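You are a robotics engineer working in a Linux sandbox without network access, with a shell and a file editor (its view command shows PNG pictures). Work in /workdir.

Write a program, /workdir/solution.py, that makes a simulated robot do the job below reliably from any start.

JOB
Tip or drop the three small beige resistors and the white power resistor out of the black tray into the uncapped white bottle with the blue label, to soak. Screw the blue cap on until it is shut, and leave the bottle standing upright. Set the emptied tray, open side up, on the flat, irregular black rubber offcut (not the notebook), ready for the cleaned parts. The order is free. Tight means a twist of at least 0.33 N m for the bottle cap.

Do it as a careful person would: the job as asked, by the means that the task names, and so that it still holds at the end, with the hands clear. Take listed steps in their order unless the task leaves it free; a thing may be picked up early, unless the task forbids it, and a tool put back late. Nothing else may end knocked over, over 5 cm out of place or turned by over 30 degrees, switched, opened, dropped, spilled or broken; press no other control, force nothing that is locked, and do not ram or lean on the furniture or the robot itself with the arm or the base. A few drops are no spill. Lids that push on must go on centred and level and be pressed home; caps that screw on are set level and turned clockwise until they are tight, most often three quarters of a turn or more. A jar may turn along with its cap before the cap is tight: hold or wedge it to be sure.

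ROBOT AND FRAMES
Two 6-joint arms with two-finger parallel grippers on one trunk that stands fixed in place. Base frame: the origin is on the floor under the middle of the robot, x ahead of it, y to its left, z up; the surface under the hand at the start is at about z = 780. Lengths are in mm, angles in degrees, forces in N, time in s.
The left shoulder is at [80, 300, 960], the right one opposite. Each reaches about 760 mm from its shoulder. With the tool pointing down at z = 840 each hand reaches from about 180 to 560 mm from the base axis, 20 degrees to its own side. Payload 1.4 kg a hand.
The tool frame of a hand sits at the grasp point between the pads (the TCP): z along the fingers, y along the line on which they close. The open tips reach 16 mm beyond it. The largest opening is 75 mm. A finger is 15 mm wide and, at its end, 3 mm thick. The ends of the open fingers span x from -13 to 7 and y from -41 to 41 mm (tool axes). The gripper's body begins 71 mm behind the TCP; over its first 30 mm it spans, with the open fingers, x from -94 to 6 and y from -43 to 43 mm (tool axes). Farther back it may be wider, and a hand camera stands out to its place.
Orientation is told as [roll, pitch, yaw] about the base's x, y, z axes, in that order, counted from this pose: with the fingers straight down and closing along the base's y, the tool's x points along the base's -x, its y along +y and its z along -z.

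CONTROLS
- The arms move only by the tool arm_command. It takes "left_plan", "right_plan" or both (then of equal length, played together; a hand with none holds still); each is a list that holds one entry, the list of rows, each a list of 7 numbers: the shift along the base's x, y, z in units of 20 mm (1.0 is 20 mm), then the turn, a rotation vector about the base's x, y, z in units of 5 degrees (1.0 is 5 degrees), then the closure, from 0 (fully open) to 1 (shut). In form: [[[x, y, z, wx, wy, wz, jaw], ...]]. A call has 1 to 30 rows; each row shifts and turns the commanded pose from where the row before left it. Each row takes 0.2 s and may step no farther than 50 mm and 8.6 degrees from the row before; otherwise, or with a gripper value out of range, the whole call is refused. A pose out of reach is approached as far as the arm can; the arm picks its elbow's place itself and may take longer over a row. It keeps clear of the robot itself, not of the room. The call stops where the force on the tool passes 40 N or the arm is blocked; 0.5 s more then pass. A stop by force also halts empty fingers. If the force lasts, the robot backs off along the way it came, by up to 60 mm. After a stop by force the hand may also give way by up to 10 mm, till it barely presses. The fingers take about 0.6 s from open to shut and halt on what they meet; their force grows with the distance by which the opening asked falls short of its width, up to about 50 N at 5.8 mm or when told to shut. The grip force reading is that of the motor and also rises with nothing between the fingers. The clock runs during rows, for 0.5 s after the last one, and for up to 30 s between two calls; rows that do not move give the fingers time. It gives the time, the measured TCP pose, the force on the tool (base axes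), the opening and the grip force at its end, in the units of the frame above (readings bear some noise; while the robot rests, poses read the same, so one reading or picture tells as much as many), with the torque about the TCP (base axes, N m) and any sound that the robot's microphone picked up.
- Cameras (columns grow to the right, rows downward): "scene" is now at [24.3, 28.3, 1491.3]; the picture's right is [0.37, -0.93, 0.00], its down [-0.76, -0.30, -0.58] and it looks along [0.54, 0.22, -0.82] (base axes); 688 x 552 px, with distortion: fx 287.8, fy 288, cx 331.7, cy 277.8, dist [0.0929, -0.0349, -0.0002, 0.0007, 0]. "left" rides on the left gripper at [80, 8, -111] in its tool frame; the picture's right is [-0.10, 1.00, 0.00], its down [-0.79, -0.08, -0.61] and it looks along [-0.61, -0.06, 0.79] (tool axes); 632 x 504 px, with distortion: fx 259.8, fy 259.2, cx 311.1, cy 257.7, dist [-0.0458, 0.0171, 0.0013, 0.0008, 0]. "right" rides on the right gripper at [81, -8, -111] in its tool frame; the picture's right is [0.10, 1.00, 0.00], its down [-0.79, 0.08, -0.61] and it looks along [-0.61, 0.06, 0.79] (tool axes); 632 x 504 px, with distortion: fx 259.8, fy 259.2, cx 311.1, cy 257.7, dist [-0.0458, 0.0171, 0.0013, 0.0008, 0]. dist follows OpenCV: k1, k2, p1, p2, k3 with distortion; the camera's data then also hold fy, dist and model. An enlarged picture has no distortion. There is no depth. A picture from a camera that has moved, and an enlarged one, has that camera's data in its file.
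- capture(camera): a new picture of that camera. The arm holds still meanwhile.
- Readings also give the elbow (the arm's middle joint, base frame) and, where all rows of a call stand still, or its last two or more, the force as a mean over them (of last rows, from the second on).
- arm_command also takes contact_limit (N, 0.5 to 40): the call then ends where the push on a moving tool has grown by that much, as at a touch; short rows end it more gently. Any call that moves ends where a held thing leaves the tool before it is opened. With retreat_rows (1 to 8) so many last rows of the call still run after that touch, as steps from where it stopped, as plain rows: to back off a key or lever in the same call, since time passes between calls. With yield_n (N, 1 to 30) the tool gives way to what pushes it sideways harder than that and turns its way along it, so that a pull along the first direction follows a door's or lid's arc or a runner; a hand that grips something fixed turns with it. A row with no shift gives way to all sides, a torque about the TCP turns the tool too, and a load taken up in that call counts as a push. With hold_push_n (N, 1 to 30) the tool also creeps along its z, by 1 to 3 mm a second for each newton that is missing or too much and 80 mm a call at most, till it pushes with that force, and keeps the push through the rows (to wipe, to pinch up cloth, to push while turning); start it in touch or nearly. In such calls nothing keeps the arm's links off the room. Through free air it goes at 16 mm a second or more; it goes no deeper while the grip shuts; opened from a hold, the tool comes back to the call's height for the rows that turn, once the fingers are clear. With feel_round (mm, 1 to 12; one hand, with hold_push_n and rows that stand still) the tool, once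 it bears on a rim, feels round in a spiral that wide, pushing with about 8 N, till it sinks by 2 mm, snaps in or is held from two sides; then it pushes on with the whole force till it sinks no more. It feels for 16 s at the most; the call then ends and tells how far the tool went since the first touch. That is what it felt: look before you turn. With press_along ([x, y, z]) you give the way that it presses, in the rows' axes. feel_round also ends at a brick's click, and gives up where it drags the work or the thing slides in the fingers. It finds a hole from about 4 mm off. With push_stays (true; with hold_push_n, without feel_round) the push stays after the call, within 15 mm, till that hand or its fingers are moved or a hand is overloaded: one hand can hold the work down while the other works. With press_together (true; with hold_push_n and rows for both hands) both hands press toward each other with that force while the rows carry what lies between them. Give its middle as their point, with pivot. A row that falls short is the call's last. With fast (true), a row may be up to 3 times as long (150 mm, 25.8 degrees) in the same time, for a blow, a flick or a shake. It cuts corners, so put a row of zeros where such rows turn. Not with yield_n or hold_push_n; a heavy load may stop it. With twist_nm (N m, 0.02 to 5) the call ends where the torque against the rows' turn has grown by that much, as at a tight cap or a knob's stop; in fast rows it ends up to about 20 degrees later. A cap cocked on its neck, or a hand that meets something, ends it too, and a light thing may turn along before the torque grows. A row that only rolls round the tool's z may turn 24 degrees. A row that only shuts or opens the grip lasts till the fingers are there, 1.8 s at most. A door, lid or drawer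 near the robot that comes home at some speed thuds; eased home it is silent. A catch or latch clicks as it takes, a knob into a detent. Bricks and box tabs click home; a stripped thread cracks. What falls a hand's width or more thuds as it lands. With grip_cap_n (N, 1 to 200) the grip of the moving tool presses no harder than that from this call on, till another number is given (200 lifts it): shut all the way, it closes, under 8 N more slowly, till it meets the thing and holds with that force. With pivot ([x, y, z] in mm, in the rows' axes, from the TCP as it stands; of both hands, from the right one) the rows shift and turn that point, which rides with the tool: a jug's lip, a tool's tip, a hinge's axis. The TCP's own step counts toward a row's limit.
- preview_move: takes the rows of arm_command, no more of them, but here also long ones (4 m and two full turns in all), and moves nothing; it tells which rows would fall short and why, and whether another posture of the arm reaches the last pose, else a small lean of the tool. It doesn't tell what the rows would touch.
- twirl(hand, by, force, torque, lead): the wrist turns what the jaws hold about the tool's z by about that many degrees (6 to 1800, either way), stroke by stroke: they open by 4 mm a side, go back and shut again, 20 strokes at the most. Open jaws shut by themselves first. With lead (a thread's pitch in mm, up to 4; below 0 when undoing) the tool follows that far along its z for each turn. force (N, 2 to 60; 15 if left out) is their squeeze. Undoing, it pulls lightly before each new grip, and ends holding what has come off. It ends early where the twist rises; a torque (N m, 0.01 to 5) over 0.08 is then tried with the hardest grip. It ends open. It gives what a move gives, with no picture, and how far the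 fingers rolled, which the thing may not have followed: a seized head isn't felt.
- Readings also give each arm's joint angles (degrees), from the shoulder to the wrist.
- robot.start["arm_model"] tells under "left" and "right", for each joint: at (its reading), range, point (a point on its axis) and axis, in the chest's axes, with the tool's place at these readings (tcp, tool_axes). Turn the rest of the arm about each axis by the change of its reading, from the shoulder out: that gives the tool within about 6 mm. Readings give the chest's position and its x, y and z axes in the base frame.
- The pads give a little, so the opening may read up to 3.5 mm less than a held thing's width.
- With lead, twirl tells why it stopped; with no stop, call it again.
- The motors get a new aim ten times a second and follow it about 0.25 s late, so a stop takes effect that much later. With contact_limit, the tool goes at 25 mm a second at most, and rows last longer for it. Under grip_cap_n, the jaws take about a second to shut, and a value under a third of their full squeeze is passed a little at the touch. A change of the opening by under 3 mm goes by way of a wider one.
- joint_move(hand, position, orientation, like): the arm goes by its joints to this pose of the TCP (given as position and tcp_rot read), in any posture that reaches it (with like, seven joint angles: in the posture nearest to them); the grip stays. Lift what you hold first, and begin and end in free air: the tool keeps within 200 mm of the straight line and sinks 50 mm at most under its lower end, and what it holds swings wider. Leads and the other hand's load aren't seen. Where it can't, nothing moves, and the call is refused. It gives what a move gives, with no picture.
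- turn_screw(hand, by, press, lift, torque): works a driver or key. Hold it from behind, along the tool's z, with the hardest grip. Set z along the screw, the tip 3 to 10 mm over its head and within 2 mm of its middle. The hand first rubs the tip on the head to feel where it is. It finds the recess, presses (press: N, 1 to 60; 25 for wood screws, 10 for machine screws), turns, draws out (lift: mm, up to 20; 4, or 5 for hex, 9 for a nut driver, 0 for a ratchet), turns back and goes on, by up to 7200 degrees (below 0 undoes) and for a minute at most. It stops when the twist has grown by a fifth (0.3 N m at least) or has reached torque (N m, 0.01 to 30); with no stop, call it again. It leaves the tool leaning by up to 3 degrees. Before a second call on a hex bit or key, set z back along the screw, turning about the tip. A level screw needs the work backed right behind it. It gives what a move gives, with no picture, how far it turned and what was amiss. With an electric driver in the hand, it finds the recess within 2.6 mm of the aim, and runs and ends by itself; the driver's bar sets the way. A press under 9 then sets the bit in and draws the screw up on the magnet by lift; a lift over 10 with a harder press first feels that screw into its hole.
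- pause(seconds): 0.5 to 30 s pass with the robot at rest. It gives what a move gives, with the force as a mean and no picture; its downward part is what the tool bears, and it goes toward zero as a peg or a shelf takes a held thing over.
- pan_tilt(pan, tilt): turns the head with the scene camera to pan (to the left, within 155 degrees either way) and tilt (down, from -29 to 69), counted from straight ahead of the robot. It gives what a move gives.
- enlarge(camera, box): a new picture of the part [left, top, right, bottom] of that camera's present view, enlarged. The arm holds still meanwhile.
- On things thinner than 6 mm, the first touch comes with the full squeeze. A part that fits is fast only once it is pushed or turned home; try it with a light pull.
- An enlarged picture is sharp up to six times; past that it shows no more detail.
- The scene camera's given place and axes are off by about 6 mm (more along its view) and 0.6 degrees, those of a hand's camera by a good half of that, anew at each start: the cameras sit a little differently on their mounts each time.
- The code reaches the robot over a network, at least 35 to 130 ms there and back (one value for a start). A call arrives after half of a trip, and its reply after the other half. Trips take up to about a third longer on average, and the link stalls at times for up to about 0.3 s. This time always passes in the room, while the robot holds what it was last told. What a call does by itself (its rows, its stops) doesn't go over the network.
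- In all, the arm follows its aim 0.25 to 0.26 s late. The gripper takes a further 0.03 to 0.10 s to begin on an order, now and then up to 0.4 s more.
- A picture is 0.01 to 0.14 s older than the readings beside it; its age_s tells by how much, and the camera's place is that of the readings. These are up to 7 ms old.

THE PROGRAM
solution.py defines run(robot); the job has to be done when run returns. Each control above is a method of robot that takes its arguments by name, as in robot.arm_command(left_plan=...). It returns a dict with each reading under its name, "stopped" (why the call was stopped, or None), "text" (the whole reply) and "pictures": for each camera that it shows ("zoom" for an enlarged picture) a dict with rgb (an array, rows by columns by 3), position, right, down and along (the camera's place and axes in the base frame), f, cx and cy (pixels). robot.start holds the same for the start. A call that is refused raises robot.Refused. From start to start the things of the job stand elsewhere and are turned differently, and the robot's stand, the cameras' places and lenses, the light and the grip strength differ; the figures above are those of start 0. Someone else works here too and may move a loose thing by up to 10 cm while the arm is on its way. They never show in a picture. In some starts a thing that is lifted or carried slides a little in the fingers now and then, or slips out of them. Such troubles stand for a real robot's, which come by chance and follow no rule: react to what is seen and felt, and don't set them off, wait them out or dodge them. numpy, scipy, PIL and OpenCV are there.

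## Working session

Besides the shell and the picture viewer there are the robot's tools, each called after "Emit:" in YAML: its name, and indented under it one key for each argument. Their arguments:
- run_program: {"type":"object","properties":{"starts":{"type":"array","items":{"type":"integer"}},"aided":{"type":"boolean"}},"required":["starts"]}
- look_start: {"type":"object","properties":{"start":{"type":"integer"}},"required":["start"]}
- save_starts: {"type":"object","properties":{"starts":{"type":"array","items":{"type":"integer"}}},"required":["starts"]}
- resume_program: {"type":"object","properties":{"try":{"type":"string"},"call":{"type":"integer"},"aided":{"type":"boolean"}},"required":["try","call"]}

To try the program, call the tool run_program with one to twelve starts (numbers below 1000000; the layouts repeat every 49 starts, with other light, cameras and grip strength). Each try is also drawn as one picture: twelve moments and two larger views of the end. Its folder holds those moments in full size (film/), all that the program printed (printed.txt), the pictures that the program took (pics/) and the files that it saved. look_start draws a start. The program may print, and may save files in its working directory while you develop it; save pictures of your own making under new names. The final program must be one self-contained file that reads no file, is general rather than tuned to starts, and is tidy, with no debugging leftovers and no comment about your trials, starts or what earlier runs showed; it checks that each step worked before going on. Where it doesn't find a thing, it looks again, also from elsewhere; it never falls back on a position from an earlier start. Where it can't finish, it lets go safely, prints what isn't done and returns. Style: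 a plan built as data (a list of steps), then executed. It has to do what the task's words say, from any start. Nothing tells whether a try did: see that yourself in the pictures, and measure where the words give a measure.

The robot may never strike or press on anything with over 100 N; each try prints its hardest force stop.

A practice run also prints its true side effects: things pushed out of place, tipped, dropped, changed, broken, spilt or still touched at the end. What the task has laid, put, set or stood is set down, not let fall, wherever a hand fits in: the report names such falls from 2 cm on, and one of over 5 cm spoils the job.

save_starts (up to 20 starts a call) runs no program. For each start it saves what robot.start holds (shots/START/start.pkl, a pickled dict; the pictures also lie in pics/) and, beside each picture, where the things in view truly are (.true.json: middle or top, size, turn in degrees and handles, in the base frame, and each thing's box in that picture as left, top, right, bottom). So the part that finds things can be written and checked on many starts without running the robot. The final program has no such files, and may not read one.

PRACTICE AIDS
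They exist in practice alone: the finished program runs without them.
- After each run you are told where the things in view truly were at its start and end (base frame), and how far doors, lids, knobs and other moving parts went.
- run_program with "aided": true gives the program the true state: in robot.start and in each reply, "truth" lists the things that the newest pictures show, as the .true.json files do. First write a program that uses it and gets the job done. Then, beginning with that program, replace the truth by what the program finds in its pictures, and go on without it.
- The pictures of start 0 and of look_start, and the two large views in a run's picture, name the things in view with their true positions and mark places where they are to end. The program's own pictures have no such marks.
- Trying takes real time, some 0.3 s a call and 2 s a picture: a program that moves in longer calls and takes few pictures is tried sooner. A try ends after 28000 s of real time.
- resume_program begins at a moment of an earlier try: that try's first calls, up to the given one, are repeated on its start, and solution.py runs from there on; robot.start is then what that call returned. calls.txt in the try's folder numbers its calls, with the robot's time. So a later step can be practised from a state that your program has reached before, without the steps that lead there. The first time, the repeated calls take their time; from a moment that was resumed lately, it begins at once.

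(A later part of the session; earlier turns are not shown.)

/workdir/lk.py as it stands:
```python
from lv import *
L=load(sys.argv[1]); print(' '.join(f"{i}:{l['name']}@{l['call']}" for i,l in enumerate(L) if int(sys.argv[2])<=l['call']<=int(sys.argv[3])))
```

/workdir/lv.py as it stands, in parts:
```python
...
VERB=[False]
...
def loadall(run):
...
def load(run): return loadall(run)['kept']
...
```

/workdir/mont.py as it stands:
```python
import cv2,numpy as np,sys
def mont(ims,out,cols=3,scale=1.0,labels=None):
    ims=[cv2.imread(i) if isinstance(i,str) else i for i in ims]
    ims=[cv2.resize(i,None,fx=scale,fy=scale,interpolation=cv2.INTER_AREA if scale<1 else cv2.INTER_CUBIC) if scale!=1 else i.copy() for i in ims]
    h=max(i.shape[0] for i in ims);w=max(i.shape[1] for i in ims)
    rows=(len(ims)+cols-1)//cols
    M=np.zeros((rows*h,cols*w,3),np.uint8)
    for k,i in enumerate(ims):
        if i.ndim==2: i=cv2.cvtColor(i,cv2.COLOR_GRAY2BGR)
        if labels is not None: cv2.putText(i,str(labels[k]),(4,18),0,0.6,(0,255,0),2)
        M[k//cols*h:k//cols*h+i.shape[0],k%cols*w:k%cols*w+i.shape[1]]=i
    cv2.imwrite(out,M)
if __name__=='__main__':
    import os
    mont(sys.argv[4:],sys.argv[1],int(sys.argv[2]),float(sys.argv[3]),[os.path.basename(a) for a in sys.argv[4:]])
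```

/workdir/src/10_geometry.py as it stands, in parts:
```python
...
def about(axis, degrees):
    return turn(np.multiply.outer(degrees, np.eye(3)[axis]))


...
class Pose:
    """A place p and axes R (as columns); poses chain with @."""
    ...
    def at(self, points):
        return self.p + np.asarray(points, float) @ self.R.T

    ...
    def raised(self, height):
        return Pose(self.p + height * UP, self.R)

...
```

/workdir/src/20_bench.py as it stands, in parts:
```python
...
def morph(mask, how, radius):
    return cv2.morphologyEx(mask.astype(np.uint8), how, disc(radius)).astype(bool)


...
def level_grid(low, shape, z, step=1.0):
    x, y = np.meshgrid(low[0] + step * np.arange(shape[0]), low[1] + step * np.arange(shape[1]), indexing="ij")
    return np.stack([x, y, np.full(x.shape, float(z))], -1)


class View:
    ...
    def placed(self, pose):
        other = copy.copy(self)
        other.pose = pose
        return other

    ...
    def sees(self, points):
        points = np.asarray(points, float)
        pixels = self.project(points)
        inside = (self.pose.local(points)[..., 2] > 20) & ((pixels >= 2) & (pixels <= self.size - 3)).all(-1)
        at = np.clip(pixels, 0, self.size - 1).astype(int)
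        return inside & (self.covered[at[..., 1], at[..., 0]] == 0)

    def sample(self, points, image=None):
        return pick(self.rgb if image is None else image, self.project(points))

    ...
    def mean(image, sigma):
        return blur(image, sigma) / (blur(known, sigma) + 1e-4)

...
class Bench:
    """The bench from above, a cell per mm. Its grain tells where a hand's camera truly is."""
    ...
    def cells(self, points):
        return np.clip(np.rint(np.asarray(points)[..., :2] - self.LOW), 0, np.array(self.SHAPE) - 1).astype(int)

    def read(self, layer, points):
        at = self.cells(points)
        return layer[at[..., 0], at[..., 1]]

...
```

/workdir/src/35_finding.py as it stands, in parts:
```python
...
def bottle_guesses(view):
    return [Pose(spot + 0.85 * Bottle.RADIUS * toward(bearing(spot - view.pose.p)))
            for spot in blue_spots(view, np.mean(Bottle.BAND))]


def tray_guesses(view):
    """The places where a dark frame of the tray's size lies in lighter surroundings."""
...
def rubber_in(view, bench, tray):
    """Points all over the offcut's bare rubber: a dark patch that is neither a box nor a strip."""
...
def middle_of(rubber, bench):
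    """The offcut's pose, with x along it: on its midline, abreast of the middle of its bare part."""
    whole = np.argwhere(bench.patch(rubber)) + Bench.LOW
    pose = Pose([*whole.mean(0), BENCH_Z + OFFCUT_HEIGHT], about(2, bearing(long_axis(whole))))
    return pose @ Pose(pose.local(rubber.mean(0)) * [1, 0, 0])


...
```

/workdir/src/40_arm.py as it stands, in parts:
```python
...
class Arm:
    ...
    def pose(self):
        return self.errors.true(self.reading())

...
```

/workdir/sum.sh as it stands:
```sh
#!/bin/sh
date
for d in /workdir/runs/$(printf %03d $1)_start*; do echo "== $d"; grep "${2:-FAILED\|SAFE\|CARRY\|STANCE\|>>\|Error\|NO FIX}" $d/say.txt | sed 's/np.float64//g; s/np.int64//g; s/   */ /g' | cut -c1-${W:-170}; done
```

Emit:
run_program:
  starts: [1,4,5,8,18,20,27,33]
  aided: true

```text
start 1: the program ran to its end; ended at 208 s after 108 calls; force stops 0; side effects: none; picture: runs/017_start1/film.png
truly, at the start (base frame, mm): small resistor middle [423.0, -436.0, 788.0], turned 70.0 degrees; alcohol bottle middle [584.0, 4.0, 852.0], turned -153.0 degrees; small resistor middle [400.0, -428.0, 788.0], turned 70.0 degrees; small resistor middle [353.0, -410.0, 788.0], turned 70.0 degrees; power resistor middle [376.0, -419.0, 789.0], turned 70.0 degrees; screw tray middle [381.0, -421.0, 788.0], turned 70.0 degrees; antistatic rubber offcut middle [420.0, -223.0, 781.0], turned -135.0 degrees; blackened fuse middle [191.0, -757.0, 783.0], turned -35.0 degrees; glass fuse middle [127.0, -834.0, 783.0], turned -65.0 degrees; circuit board middle [233.0, -856.0, 787.0], turned -141.0 degrees; lithium cell middle [418.0, -783.0, 794.0], turned -131.0 degrees; cell tray middle [410.0, -792.0, 788.0], turned -131.0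 degrees; nine volt battery middle [453.0, -551.0, 804.0], turned -147.0 degrees; lithium cell middle [435.0, -764.0, 794.0], turned -131.0 degrees; black test probe middle [-115.0, -865.0, 790.0], turned -132.0 degrees; solder spool middle [237.0, -1026.0, 795.0], turned -115.0 degrees
truly, at the end (base frame, mm): small resistor middle [423.0, -436.0, 788.0], turned 70.0 degrees; alcohol bottle middle [584.0, 4.0, 852.0], turned -153.0 degrees; small resistor middle [400.0, -428.0, 788.0], turned 70.0 degrees; small resistor middle [353.0, -410.0, 788.0], turned 70.0 degrees; power resistor middle [376.0, -419.0, 789.0], turned 70.0 degrees; screw tray middle [381.0, -421.0, 788.0], turned 70.0 degrees; antistatic rubber offcut middle [420.0, -223.0, 781.0], turned -135.0 degrees
Trying to find the things and calibrate the hands: the offcut is not to be seen.
Done.

start 4: the program ran to its end; ended at 86 s after 63 calls; force stops 0; side effects: none; picture: runs/017_start4/film.png
truly, at the start (base frame, mm): small resistor middle [507.0, -113.0, 788.0], turned -144.0 degrees; alcohol bottle middle [431.0, 299.0, 852.0], turned 26.0 degrees; small resistor middle [522.0, -133.0, 788.0], turned -144.0 degrees; small resistor middle [552.0, -173.0, 788.0], turned -144.0 degrees; power resistor middle [537.0, -153.0, 789.0], turned -144.0 degrees; screw tray middle [534.0, -149.0, 788.0], turned -144.0 degrees; antistatic rubber offcut middle [455.0, 91.0, 781.0], turned -90.0 degrees; bottle cap middle [520.0, 260.0, 787.0], turned -90.0 degrees; empty antistatic bag middle [500.0, 77.0, 784.0], turned -52.0 degrees; blackened fuse middle [670.0, -400.0, 783.0], turned 10.0 degrees; marker pen middle [695.0, 223.0, 789.0], turned 28.0 degrees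; nine volt battery middle [710.0, -117.0, 804.0], turned -102.0 degrees; notebook middle [770.0, 413.0, 786.0], turned -77.0 degrees; circuit board middle [770.0, -440.0, 787.0], turned -96.0 degrees; pliers middle [773.0, 131.0, 788.0], turned 18.0 degrees; black test probe middle [530.0, -694.0, 790.0], turned -87.0 degrees
truly, at the end (base frame, mm): small resistor middle [507.0, -113.0, 788.0], turned -144.0 degrees; alcohol bottle middle [431.0, 299.0, 852.0], turned 26.0 degrees; small resistor middle [522.0, -133.0, 788.0], turned -144.0 degrees; small resistor middle [552.0, -173.0, 788.0], turned -144.0 degrees; power resistor middle [537.0, -153.0, 789.0], turned -144.0 degrees; screw tray middle [534.0, -149.0, 788.0], turned -144.0 degrees; antistatic rubber offcut middle [455.0, 91.0, 781.0], turned -90.0 degrees
Done.

start 5: the program ran to its end; ended at 106 s after 69 calls; force stops 0; side effects: none; picture: runs/017_start5/film.png
truly, at the start (base frame, mm): small resistor middle [547.0, -151.0, 788.0], turned 114.0 degrees; alcohol bottle middle [470.0, 182.0, 852.0], turned 115.0 degrees; small resistor middle [524.0, -162.0, 788.0], turned 114.0 degrees; small resistor middle [479.0, -182.0, 788.0], turned 114.0 degrees; power resistor middle [501.0, -172.0, 789.0], turned 114.0 degrees; screw tray middle [506.0, -170.0, 788.0], turned 114.0 degrees; antistatic rubber offcut middle [462.0, -12.0, 781.0], turned -90.0 degrees; bottle cap middle [570.0, 210.0, 787.0], turned -90.0 degrees; empty antistatic bag middle [507.0, -26.0, 784.0], turned -52.0 degrees; nine volt battery middle [717.0, -220.0, 804.0], turned -102.0 degrees; marker pen middle [702.0, 120.0, 789.0], turned 28.0 degrees; notebook middle [777.0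, 310.0, 786.0], turned -77.0 degrees; cross screwdriver middle [787.0, -90.0, 795.0], turned -28.0 degrees
truly, at the end (base frame, mm): small resistor middle [547.0, -151.0, 788.0], turned 114.0 degrees; alcohol bottle middle [470.0, 182.0, 852.0], turned 115.0 degrees; small resistor middle [524.0, -162.0, 788.0], turned 114.0 degrees; small resistor middle [479.0, -182.0, 788.0], turned 114.0 degrees; power resistor middle [501.0, -172.0, 789.0], turned 114.0 degrees; screw tray middle [506.0, -170.0, 788.0], turned 114.0 degrees; antistatic rubber offcut middle [462.0, -12.0, 781.0], turned -90.0 degrees
Done.

start 8: the program ran to its end; ended at 88 s after 63 calls; force stops 0; side effects: none; picture: runs/017_start8/film.png
truly, at the start (base frame, mm): small resistor middle [404.0, -38.0, 788.0], turned -66.0 degrees; alcohol bottle middle [430.0, 293.0, 852.0], turned -56.0 degrees; small resistor middle [427.0, -28.0, 788.0], turned -66.0 degrees; small resistor middle [472.0, -8.0, 788.0], turned -66.0 degrees; power resistor middle [450.0, -18.0, 789.0], turned -66.0 degrees; screw tray middle [445.0, -20.0, 788.0], turned -66.0 degrees; antistatic rubber offcut middle [455.0, 143.0, 781.0], turned -90.0 degrees; bottle cap middle [520.0, 260.0, 787.0], turned -90.0 degrees; empty antistatic bag middle [500.0, 129.0, 784.0], turned -52.0 degrees; marker pen middle [695.0, 275.0, 789.0], turned 28.0 degrees; nine volt battery middle [710.0, -65.0, 804.0], turned -102.0 degrees; pliers middle [773.0, 183.0, 788.0], turned 18.0 degrees; circuit board middle [770.0, -440.0, 787.0], turned -96.0 degrees; notebook middle [770.0, 465.0, 786.0], turned -77.0 degrees; cross screwdriver middle [780.0, 65.0, 795.0], turned -28.0 degrees
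truly, at the end (base frame, mm): small resistor middle [404.0, -38.0, 788.0], turned -66.0 degrees; alcohol bottle middle [430.0, 293.0, 852.0], turned -56.0 degrees; small resistor middle [427.0, -28.0, 788.0], turned -66.0 degrees; small resistor middle [472.0, -8.0, 788.0], turned -66.0 degrees; power resistor middle [450.0, -18.0, 789.0], turned -66.0 degrees; screw tray middle [445.0, -20.0, 788.0], turned -66.0 degrees; antistatic rubber offcut middle [455.0, 143.0, 781.0], turned -90.0 degrees
Done.

start 18: the program ran to its end; ended at 114 s after 79 calls; force stops 0; side effects: none; picture: runs/017_start18/film.png
truly, at the start (base frame, mm): small resistor middle [513.0, -200.0, 788.0], turned -163.0 degrees; alcohol bottle middle [442.0, 198.0, 852.0], turned -130.0 degrees; small resistor middle [520.0, -224.0, 788.0], turned -163.0 degrees; small resistor middle [535.0, -272.0, 788.0], turned -163.0 degrees; power resistor middle [527.0, -248.0, 789.0], turned -163.0 degrees; screw tray middle [526.0, -243.0, 788.0], turned -164.0 degrees; antistatic rubber offcut middle [455.0, -39.0, 781.0], turned -90.0 degrees; empty antistatic bag middle [500.0, -53.0, 784.0], turned -52.0 degrees; nine volt battery middle [710.0, -247.0, 804.0], turned -102.0 degrees; marker pen middle [695.0, 93.0, 789.0], turned 28.0 degrees; notebook middle [770.0, 283.0, 786.0], turned -77.0 degrees; cross screwdriver middle [780.0, -117.0, 795.0], turned -28.0 degrees
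truly, at the end (base frame, mm): small resistor middle [513.0, -200.0, 788.0], turned -163.0 degrees; alcohol bottle middle [442.0, 198.0, 852.0], turned -130.0 degrees; small resistor middle [520.0, -224.0, 788.0], turned -163.0 degrees; small resistor middle [535.0, -272.0, 788.0], turned -163.0 degrees; power resistor middle [527.0, -248.0, 789.0], turned -163.0 degrees; screw tray middle [526.0, -243.0, 788.0], turned -164.0 degrees; antistatic rubber offcut middle [455.0, -39.0, 781.0], turned -90.0 degrees
Done.

start 20: the program ran to its end; ended at 108 s after 69 calls; force stops 0; side effects: none; picture: runs/017_start20/film.png
truly, at the start (base frame, mm): small resistor middle [176.0, -532.0, 788.0], turned -79.0 degrees; alcohol bottle middle [441.0, -82.0, 852.0], turned -123.0 degrees; small resistor middle [201.0, -527.0, 788.0], turned -79.0 degrees; small resistor middle [250.0, -517.0, 788.0], turned -79.0 degrees; power resistor middle [226.0, -522.0, 789.0], turned -79.0 degrees; screw tray middle [221.0, -523.0, 788.0], turned -79.0 degrees; antistatic rubber offcut middle [300.0, -343.0, 781.0], turned -135.0 degrees; nine volt battery middle [333.0, -671.0, 804.0], turned -147.0 degrees; blackened fuse middle [120.0, -827.0, 783.0], turned -35.0 degrees; lithium cell middle [364.0, -834.0, 794.0], turned -131.0 degrees; lithium cell middle [348.0, -853.0, 794.0], turned -131.0 degrees; cell tray middle [339.0, -863.0, 788.0], turned -131.0 degrees; cross screwdriver middle [474.0, -629.0, 795.0], turned -73.0 degrees; empty antistatic bag middle [321.0, -385.0, 784.0], turned -97.0 degrees; circuit board middle [163.0, -926.0, 787.0], turned -141.0 degrees; glass fuse middle [57.0, -905.0, 783.0], turned -65.0 degrees
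truly, at the end (base frame, mm): small resistor middle [176.0, -532.0, 788.0], turned -79.0 degrees; alcohol bottle middle [441.0, -82.0, 852.0], turned -123.0 degrees; small resistor middle [201.0, -527.0, 788.0], turned -79.0 degrees; small resistor middle [250.0, -517.0, 788.0], turned -79.0 degrees; power resistor middle [226.0, -522.0, 789.0], turned -79.0 degrees; screw tray middle [221.0, -523.0, 788.0], turned -79.0 degrees; antistatic rubber offcut middle [300.0, -343.0, 781.0], turned -135.0 degrees
truly, parts that move: spray button slides from 0 (shut) to 6 (open) mm: -0 at the start, -0 to -0 on the way, -0 at the end
Trying to find the things and calibrate the hands: the left hand was stopped: it fell short.
Done.

start 27: the program ran to its end; ended at 107 s after 68 calls; force stops 0; side effects: none; picture: runs/017_start27/film.png
truly, at the start (base frame, mm): small resistor middle [411.0, -303.0, 788.0], turned -33.0 degrees; alcohol bottle middle [433.0, 187.0, 852.0], turned -1.0 degrees; small resistor middle [424.0, -282.0, 788.0], turned -33.0 degrees; small resistor middle [451.0, -240.0, 788.0], turned -33.0 degrees; power resistor middle [438.0, -261.0, 789.0], turned -33.0 degrees; screw tray middle [435.0, -265.0, 788.0], turned -33.0 degrees; antistatic rubber offcut middle [422.0, -12.0, 781.0], turned -90.0 degrees; empty antistatic bag middle [467.0, -26.0, 784.0], turned -52.0 degrees; nine volt battery middle [677.0, -220.0, 804.0], turned -102.0 degrees; marker pen middle [662.0, 120.0, 789.0], turned 28.0 degrees; notebook middle [737.0, 310.0, 786.0], turned -77.0 degrees; cross screwdriver middle [747.0, -90.0, 795.0], turned -28.0 degrees; pliers middle [740.0, 28.0, 788.0], turned 18.0 degrees
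truly, at the end (base frame, mm): small resistor middle [411.0, -303.0, 788.0], turned -33.0 degrees; alcohol bottle middle [433.0, 187.0, 852.0], turned -1.0 degrees; small resistor middle [424.0, -282.0, 788.0], turned -33.0 degrees; small resistor middle [451.0, -240.0, 788.0], turned -33.0 degrees; power resistor middle [438.0, -261.0, 789.0], turned -33.0 degrees; screw tray middle [435.0, -265.0, 788.0], turned -33.0 degrees; antistatic rubber offcut middle [422.0, -12.0, 781.0], turned -90.0 degrees
Done.

start 33: the program ran to its end; ended at 88 s after 63 calls; force stops 0; side effects: none; picture: runs/017_start33/film.png
truly, at the start (base frame, mm): small resistor middle [420.0, 32.0, 788.0], turned 150.0 degrees; alcohol bottle middle [481.0, 389.0, 852.0], turned -48.0 degrees; small resistor middle [407.0, 10.0, 788.0], turned 150.0 degrees; small resistor middle [382.0, -33.0, 788.0], turned 150.0 degrees; power resistor middle [394.0, -11.0, 789.0], turned 150.0 degrees; screw tray middle [397.0, -7.0, 788.0], turned 150.0 degrees; antistatic rubber offcut middle [455.0, 160.0, 781.0], turned -90.0 degrees; bottle cap middle [520.0, 260.0, 787.0], turned -90.0 degrees; empty antistatic bag middle [500.0, 146.0, 784.0], turned -52.0 degrees; blackened fuse middle [670.0, -400.0, 783.0], turned 10.0 degrees; marker pen middle [695.0, 292.0, 789.0], turned 28.0 degrees; pliers middle [773.0, 200.0, 788.0], turned 18.0 degrees; circuit board middle [770.0, -440.0, 787.0], turned -96.0 degrees; nine volt battery middle [710.0, -48.0, 804.0], turned -102.0 degrees; notebook middle [770.0, 482.0, 786.0], turned -77.0 degrees; cross screwdriver middle [780.0, 82.0, 795.0], turned -28.0 degrees
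truly, at the end (base frame, mm): small resistor middle [420.0, 32.0, 788.0], turned 150.0 degrees; alcohol bottle middle [481.0, 389.0, 852.0], turned -48.0 degrees; small resistor middle [407.0, 10.0, 788.0], turned 150.0 degrees; small resistor middle [382.0, -33.0, 788.0], turned 150.0 degrees; power resistor middle [394.0, -11.0, 789.0], turned 150.0 degrees; screw tray middle [397.0, -7.0, 788.0], turned 150.0 degrees; antistatic rubber offcut middle [455.0, 160.0, 781.0], turned -90.0 degrees
Done.
```

```bash
cd /workdir && ./sum.sh 17 "ACT\|END\|FAILED\|NO FIX\|found\|Error\|>>"; head -24 /tmp/top.txt
```

```text
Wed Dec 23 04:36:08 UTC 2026
== /workdir/runs/017_start1
[0] 04:30:57 1 ACT find the things and calibrate the hands
[28] NO FIX
[34] NO FIX
[63] found tray <[ 397.1 -427.4 779.9] x[-0.94, 0.34, -0.0] z[-0.0, -0.0, 1.0]>
[78] NO FIX
[84] NO FIX
[85] FAILED the offcut is not to be seen
[85] 04:34:37 24 ACT find the things and calibrate the hands
[87] found tray <[ 397.1 -427.4 779.9] x[-0.94, 0.34, -0.0] z[-0.0, -0.0, 1.0]>
[102] NO FIX
[103] found offcut <[ 844.1 -223.5 782. ] x[-0.32, 0.95, 0.0] z[0.0, 0.0, 1.0]>
[105] found bottle <[591.3 -0.1 780. ] x[1.0, 0.0, 0.0] z[-0.0, 0.0, 1.0]>
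[108] found cap <[ 564.1 -188.8 780. ] x[1.0, 0.0, 0.0] z[-0.0, 0.0, 1.0]>
[108] 04:35:46 33 END
== /workdir/runs/017_start18
[0] 04:30:56 1 ACT find the things and calibrate the hands
[56] found tray <[ 529.9 -245.5 780. ] x[-0.29, 0.96, -0.0] z[-0.0, -0.0, 1.0]>
[57] found offcut <[448.7 -31.7 782. ] x[1.0, -0.04, 0.0] z[0.0, 0.0, 1.0]>
[59] found bottle <[442.4 194.6 780.6] x[1.0, -0.0, -0.0] z[0.0, 0.0, 1.0]>
[79] found cap <[521.9 207.4 781. ] x[1.0, 0.0, 0.0] z[-0.0, 0.0, 1.0]>
[79] 04:33:57 14 END
== /workdir/runs/017_start20
[0] 04:30:59 1 ACT find the things and calibrate the hands
[31] >> arm_command None ["left hand out of reach, approached as far as the arm can: row 6 (row 6: the arm would meet the robot's body; short by 5.0 mm and 1.0 degrees)"]
[31] FAILED the left hand was stopped: it fell short
[33] 04:32:21 6 ACT find the things and calibrate the hands
[53] found tray <[ 217.8 -521.5 780.1] x[0.98, 0.2, 0.0] z[0.0, -0.0, 1.0]>
[54] found offcut <[ 295.5 -326.4 782. ] x[0.69, -0.72, 0.0] z[0.0, 0.0, 1.0]>
[67] found bottle <[437.4 -77.3 782.6] x[1.0, -0.0, -0.0] z[0.0, 0.0, 1.0]>
[69] found cap <[ 478.8 -251.2 780.2] x[1.0, -0.0, 0.0] z[-0.0, -0.0, 1.0]>
[69] 04:33:40 12 END
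== /workdir/runs/017_start27
[0] 04:29:22 1 ACT find the things and calibrate the hands
[56] found tray <[ 434.1 -282. 780. ] x[0.54, 0.84, -0.0] z[-0.0, 0.0, 1.0]>
[57] found offcut <[426.1 -22.8 782. ] x[1.0, 0.04, 0.0] z[0.0, 0.0, 1.0]>
[59] found bottle <[433.4 168.4 779.9] x[1.0, 0.0, 0.0] z[-0.0, 0.0, 1.0]>
[68] found cap <[521.6 190.4 779.8] x[1.0, 0.0, 0.0] z[-0.0, 0.0, 1.0]>
[68] 04:32:15 11 END
== /workdir/runs/017_start33
[0] 04:29:21 1 ACT find the things and calibrate the hands
[57] found tray <[388.9 -5.2 780. ] x[0.5, 0.86, -0.0] z[0.0, -0.0, 1.0]>
[58] found offcut <[437.7 171.6 782. ] x[1.0, -0.04, 0.0] z[0.0, 0.0, 1.0]>
[60] found bottle <[473.3 391.4 780.2] x[1.0, 0.0, -0.0] z[0.0, -0.0, 1.0]>
[63] found cap <[511.6 262.6 780.1] x[1.0, -0.0, 0.0] z[-0.0, -0.0, 1.0]>
[63] 04:31:56 10 END
== /workdir/runs/017_start4
[0] 04:29:14 1 ACT find the things and calibrate the hands
[57] found tray <[ 527.9 -151.2 780. ] x[-0.59, 0.81, 0.0] z[0.0, -0.0, 1.0]>
[58] found offcut <[440.2 100. 782. ] x[1.0, -0.04, 0.0] z[0.0, 0.0, 1.0]>
[60] found bottle <[426.4 298.9 780.3] x[1.0, 0.0, -0.0] z[0.0, -0.0, 1.0]>
[63] found cap <[515.3 259.5 780.1] x[1.0, -0.0, 0.0] z[-0.0, -0.0, 1.0]>
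[63] 04:31:46 10 END
== /workdir/runs/017_start5
[0] 04:30:50 1 ACT find the things and calibrate the hands
[56] found tray <[ 509.8 -172.4 780. ] x[0.91, 0.41, 0.0] z[-0.0, -0.0, 1.0]>
[57] found offcut <[473.8 -8.2 782. ] x[1.0, 0.1, 0.0] z[0.0, 0.0, 1.0]>
[59] found bottle <[472.6 180. 780.4] x[1.0, -0.0, -0.0] z[0.0, 0.0, 1.0]>
[69] found cap <[573.7 208.9 780.8] x[1.0, 0.0, 0.0] z[-0.0, 0.0, 1.0]>
[69] 04:33:24 11 END
== /workdir/runs/017_start8
[0] 04:29:23 1 ACT find the things and calibrate the hands
[57] found tray <[431.9 -11.2 780. ] x[0.91, 0.41, 0.0] z[0.0, -0.0, 1.0]>
[58] found offcut <[431.1 162.4 782. ] x[1.0, -0.04, 0.0] z[0.0, 0.0, 1.0]>
[60] found bottle <[415.1 302.9 780.3] x[1.0, 0.0, -0.0] z[0.0, -0.0, 1.0]>
[63] found cap <[505.3 271.3 780.2] x[1.0, -0.0, 0.0] z[-0.0, -0.0, 1.0]>
[63] 04:31:54 10 END
  PID USER      PR  NI    VIRT    RES    SHR S  %CPU  %MEM     TIME+ COMMAND
  441 root      20   0   19920  14224   5556 S   4.9   0.3   1:03.53 python3.13
    1 root      10 -10   66488  14088  10076 S   0.0   0.3   0:34.96 process_api
    2 root      20   0       0      0      0 S   0.0   0.0   0:00.00 kthreadd
    3 root      20   0       0      0      0 S   0.0   0.0   0:00.00 pool_workqueue_release
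--
  PID USER      PR  NI    VIRT    RES    SHR S  %CPU  %MEM     TIME+ COMMAND
  441 root      20   0   19920  14224   5556 S   0.8   0.3   1:03.77 python3.13
  706 root      20   0       0      0      0 I   0.3   0.0   0:34.47 kdamond.0
    1 root      10 -10   65624  13336  10076 S   0.3   0.3   0:35.04 process_api
   15 root      20   0       0      0      0 I   0.0   0.0   0:00.56 rcu_preempt
--
  PID USER      PR  NI    VIRT    RES    SHR S  %CPU  %MEM     TIME+ COMMAND
  441 root      20   0   19920  14224   5556 S   0.8   0.3   1:04.01 python3.13
  706 root      20   0       0      0      0 I   0.3   0.0   0:34.55 kdamond.0
    1 root      10 -10   65624  13336  10076 S   0.2   0.3   0:35.11 process_api
    2 root      20   0       0      0      0 S   0.0   0.0   0:00.00 kthreadd
--
  PID USER      PR  NI    VIRT    RES    SHR S  %CPU  %MEM     TIME+ COMMAND
  441 root      20   0   19920  14224   5556 S   0.8   0.3   1:04.24 python3.13
  706 root      20   0       0      0      0 I   0.3   0.0   0:34.65 kdamond.0
    1 root      10 -10   65624  13336  10076 S   0.2   0.3   0:35.18 process_api
 3985 agent     20   0    8452   5732   3460 R   0.0   0.1   0:00.01 top
--
```

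```bash
cd /workdir && cat > t19.py <<'E'
from lv import *
VERB[0]=True
ims=[]
for s in (1,5,27,20):
    D=loadall(f'17.{s}'); L=D['kept']
    tiles=[l['view'] for l in L if l['name']=='map'][:7]; b=Bench(tiles)
    S=[l['view'] for l in L if l['name']=='scene']; v=S[0]
    tray=tray_guesses(v)[0]
    r=rubber_in(v,b,tray)
    im=b.rgb[:,:,::-1].copy()
    cv2.drawContours(im,cv2.findContours(b.top.astype(np.uint8),1,1)[0],-1,(0,255,0),2)
    if r is not None:
        m=np.zeros(b.SHAPE,np.uint8); c=b.cells(r); m[c[:,0],c[:,1]]=1
        cv2.drawContours(im,cv2.findContours(m,1,1)[0],-1,(0,0,255),2)
    ims.append(im[::-1,::-1].copy())
mont(ims,'v/a.png',2,0.5,['1','5','27','20'])
E
python t19.py; grep -h "offcut?\|examine.*bottle" runs/017_start1/say.txt runs/017_start20/say.txt
```

```text
   offcut? 14975 148.97665405273438 154.4237823486328 0.6612972813403559
   offcut? 10028 101.95838928222656 166.73194885253906 0.8325430778666981
   offcut? 11571 105.48367309570312 181.17007446289062 0.8297016049146699
   offcut? 12372 103.65135192871094 207.65463256835938 0.7762379556290607
[17]    examine scene bottle [-0.2  3.3 -0.  -0.2 -0.1  0. ] 0.76
[64]    offcut? 14550 147.32 151.78 0.66
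[67]    offcut? 13207 39.57 360.02 0.95
[67]    offcut? 22077 145.67 472.09 0.62
[67]    offcut? 11555 113.23 144.32 0.71
[70]    offcut? 14220 49.12 392.13 0.84
[70]    offcut? 18004 207.56 407.41 0.53
[70]    offcut? 15198 151.33 153.91 0.66
[78]    offcut? 13093 125.85 163.35 0.68
[81]    offcut? 9665 100.48 144.36 0.69
[84]    offcut? 15987 153.04 164.0 0.67
[88]    offcut? 14568 147.07 151.73 0.66
[91]    offcut? 13523 39.99 366.52 0.95
[91]    offcut? 22225 145.34 475.4 0.62
[91]    offcut? 11667 111.81 146.15 0.72
[94]    offcut? 14073 54.34 387.13 0.8
[94]    offcut? 18152 212.13 405.17 0.53
[94]    offcut? 15081 152.03 152.38 0.66
[102]    offcut? 13813 125.03 186.54 0.65
[105]    examine scene bottle [-0.4  3.3 -0.  -0.2 -0.1  0. ] 0.75
[19]    examine scene bottle [-15.7 -11.3  -0.    0.   -0.    0. ] 0.04
[54]    offcut? 12582 104.37 209.07 0.78
[56]    examine scene bottle [-15.8 -11.3  -0.    0.   -0.    0. ] 0.04
[61]    examine left bottle [ 1.8  0.1  0.3  0.1 -0.1  0. ] 0.37
[65]    examine left bottle [-2.9  0.   2.6 -0.   0.1  0. ] 0.51
```

View /workdir/v/a.png

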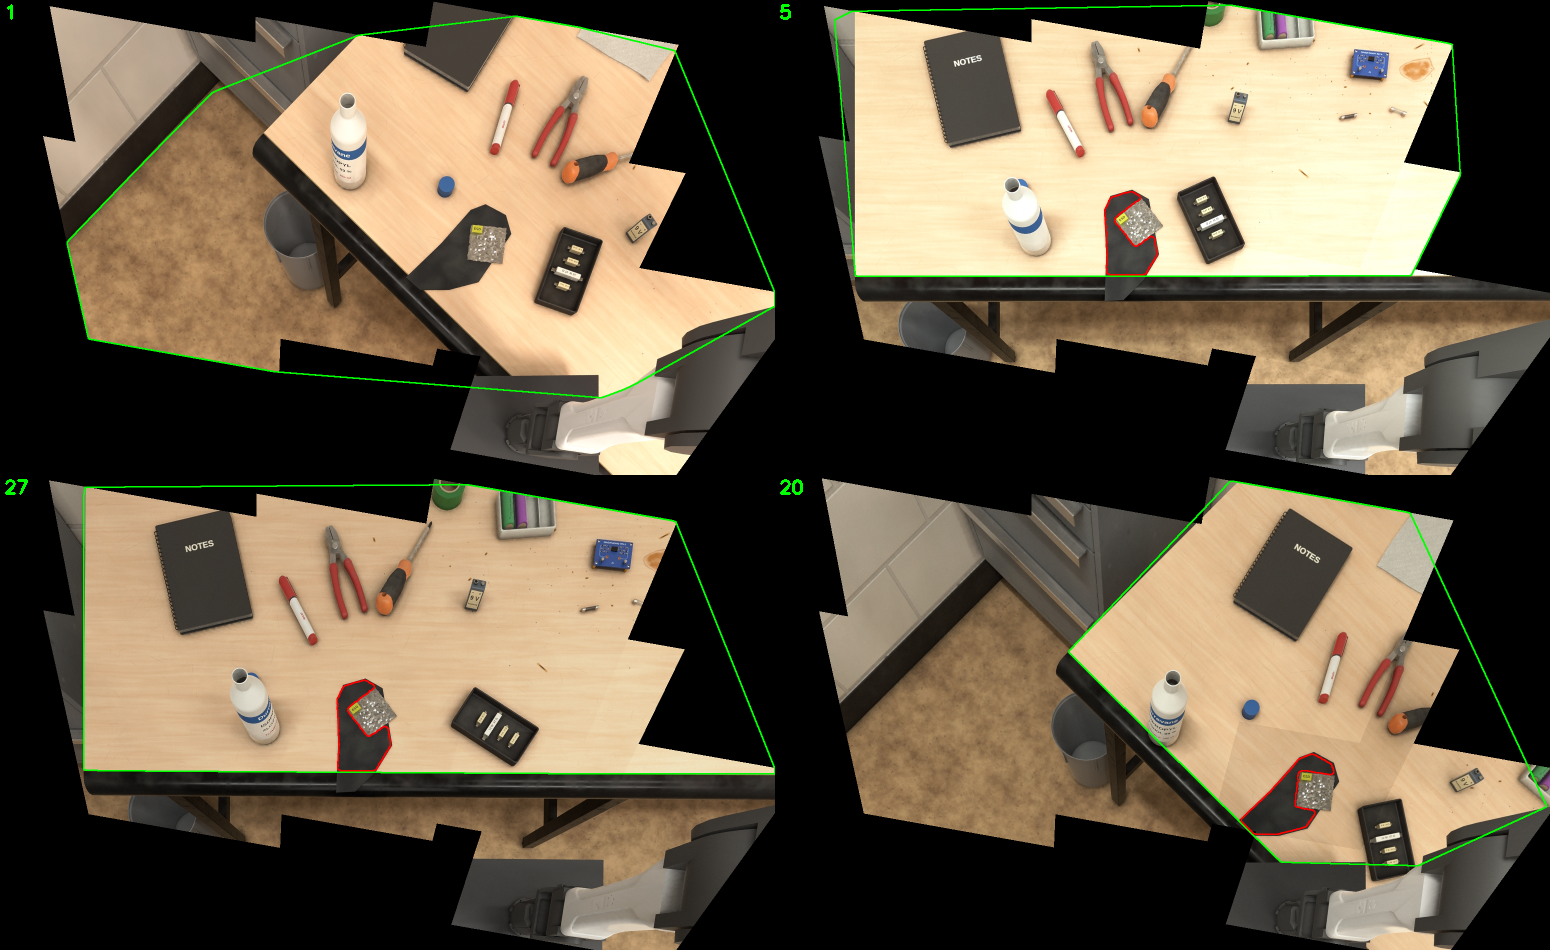

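```bash
cd /workdir && python lk.py 17.20 0 70; cat > t20.py <<'E'
from lv import *
L=load('17.20')
ks=[i for i,l in enumerate(L) if l['name']=='bottle']
v=[l['view'] for l in L if l['name']=='scene'][0]
print(bottle_guesses(v))
os.system('python lv.py 17.20 3 0.8 '+' '.join(map(str,ks[1:])))
E
python t20.py
```

```text
0:scene@6 1:map@7 2:map@8 3:map@9 4:map@10 5:map@11 6:map@12 7:map@13 8:scene@14 9:tray@15 10:tray@16 11:tray@17 12:scene@18 13:bottle@19 14:tips@23 15:tips@27 16:wide@30 17:tips@37 18:tips@41 19:wide@44 20:wide@47 21:wide@50 22:scene@52 23:tray@53 24:scene@54 25:scene@55 26:bottle@56 27:wide@60 28:bottle@61 29:wide@64 30:bottle@65 31:scene@68 32:cap@69
[<[ 452.6 -236.3  780. ] x[1.0, 0.0, 0.0] z[0.0, 0.0, 1.0]>, <[ 148.1 -837.4  780. ] x[1.0, 0.0, 0.0] z[0.0, 0.0, 1.0]>]
```

View /workdir/v/a.png

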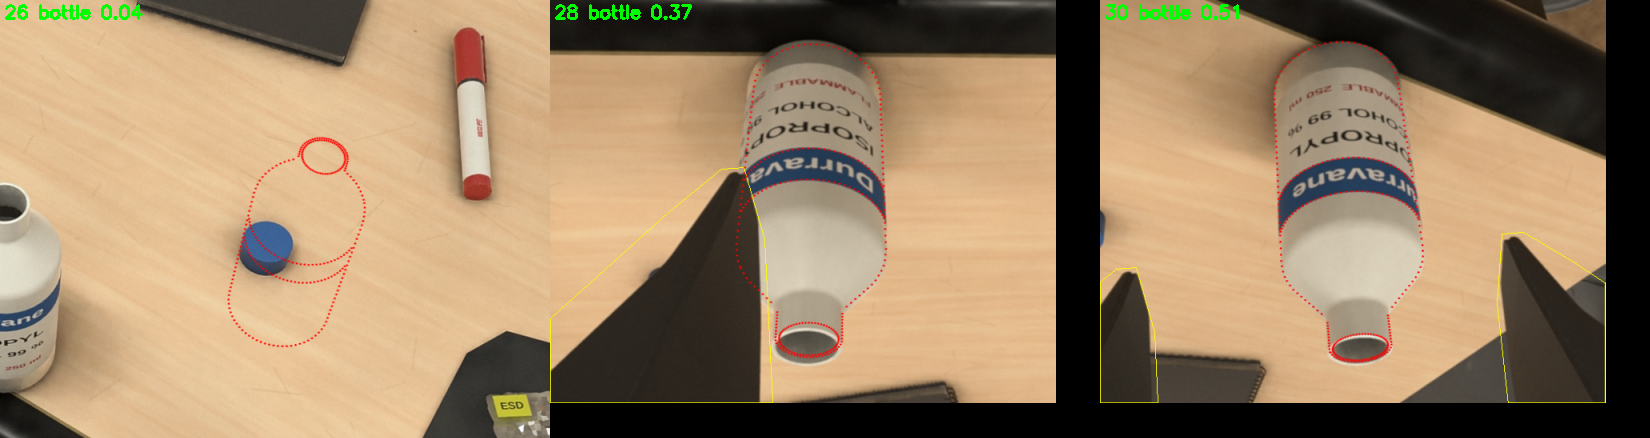

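```bash
cd /workdir && cat > t21.py <<'E'
from lv import *
ims=[]
for run in ('16.0','17.4','17.8','17.18'):
    D=loadall(run); L=D['kept']
    T=[t for t in D['truth'] if 'offcut' in t['name']][0]
    tiles=[l['view'] for l in L if l['name']=='map'][:7]
    S=[l['view'] for l in L if l['name']=='scene']
    err=S[0].pose.p[2]-S[3].pose.p[2]
    tiles=[t.placed(t.pose.raised(-err)) for t in tiles]; b=Bench(tiles)
    r=rubber_in(S[3],b,tray_guesses(S[3])[0]); m=middle_of(r,b)
    off=Pose(m.p+[11,-10,0],about(2,T['yaw']+90))
    g=off.at(level_grid([-130,-70],[1040,560],0,0.25))
    t=max(tiles,key=lambda t:t.sees(g).mean()); im=t.sample(g)
    for u in tiles:
        s=u.sees(g)&~t.sees(g); im[s]=u.sample(g)[s]
    dark=morph((im.max(-1)<150)&b.read(morph(b.top,cv2.MORPH_ERODE,2),g),cv2.MORPH_OPEN,2)
    c=max(cv2.findContours(dark.astype(np.uint8),0,1)[0],key=len)
    print(run,round(err,1),(cv2.approxPolyDP(c,4,True)[:,0,::-1]/4+[-130,-70]).round(1).tolist()[:60] if run=='16.0' else '')
    im=(255*(im[:,:,::-1]/255.)**0.5).astype(np.uint8).copy()
    for x in range(-120,130,20):
        cv2.line(im,(0,(x+130)*4),(12,(x+130)*4),(0,0,255),1)
    ims.append(im[::-1,::-1].copy())
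mont(ims[:3],'v/a.png',3,1.0,['a','b','c'])
E
python t21.py
```

```text
16.0 -6.4 [[-105.8, 53.8], [-105.5, 8.2], [-73.5, -24.0], [-21.8, -55.0], [22.5, -47.0], [25.0, -47.5], [31.2, -55.0], [26.8, -46.5], [33.5, -52.0], [35.0, -54.5], [34.0, -58.8], [37.8, -62.5], [51.5, -51.5], [51.0, -47.2], [52.5, -44.5], [54.5, -49.0], [61.5, -44.5], [62.2, -41.2], [60.5, -39.0], [59.2, -39.0], [57.8, -43.0], [55.5, -43.8], [54.5, -41.5], [52.5, -44.2], [50.8, -40.8], [48.0, -39.5], [42.0, -43.0], [41.2, -45.5], [42.5, -47.0], [39.5, -48.8], [34.5, -42.8], [36.5, -41.0], [39.2, -42.5], [41.0, -40.5], [40.2, -38.2], [36.0, -39.5], [34.5, -36.8], [38.8, -33.2], [32.5, -34.2], [30.0, -33.0], [27.2, -34.2], [26.2, -32.0], [20.2, -29.5], [21.5, -25.8], [26.2, -25.5], [27.8, -23.2], [27.5, -25.5], [31.2, -32.0], [33.2, -30.2], [32.0, -27.0], [37.0, -26.8], [35.8, -24.2], [37.5, -22.8], [39.0, -26.0], [36.2, -31.2], [35.8, -29.5], [34.2, -30.5], [36.8, -32.8], [41.8, -28.8], [39.5, -27.0]]
17.4 -3.3 
17.8 7.4 
17.18 -3.3 
```

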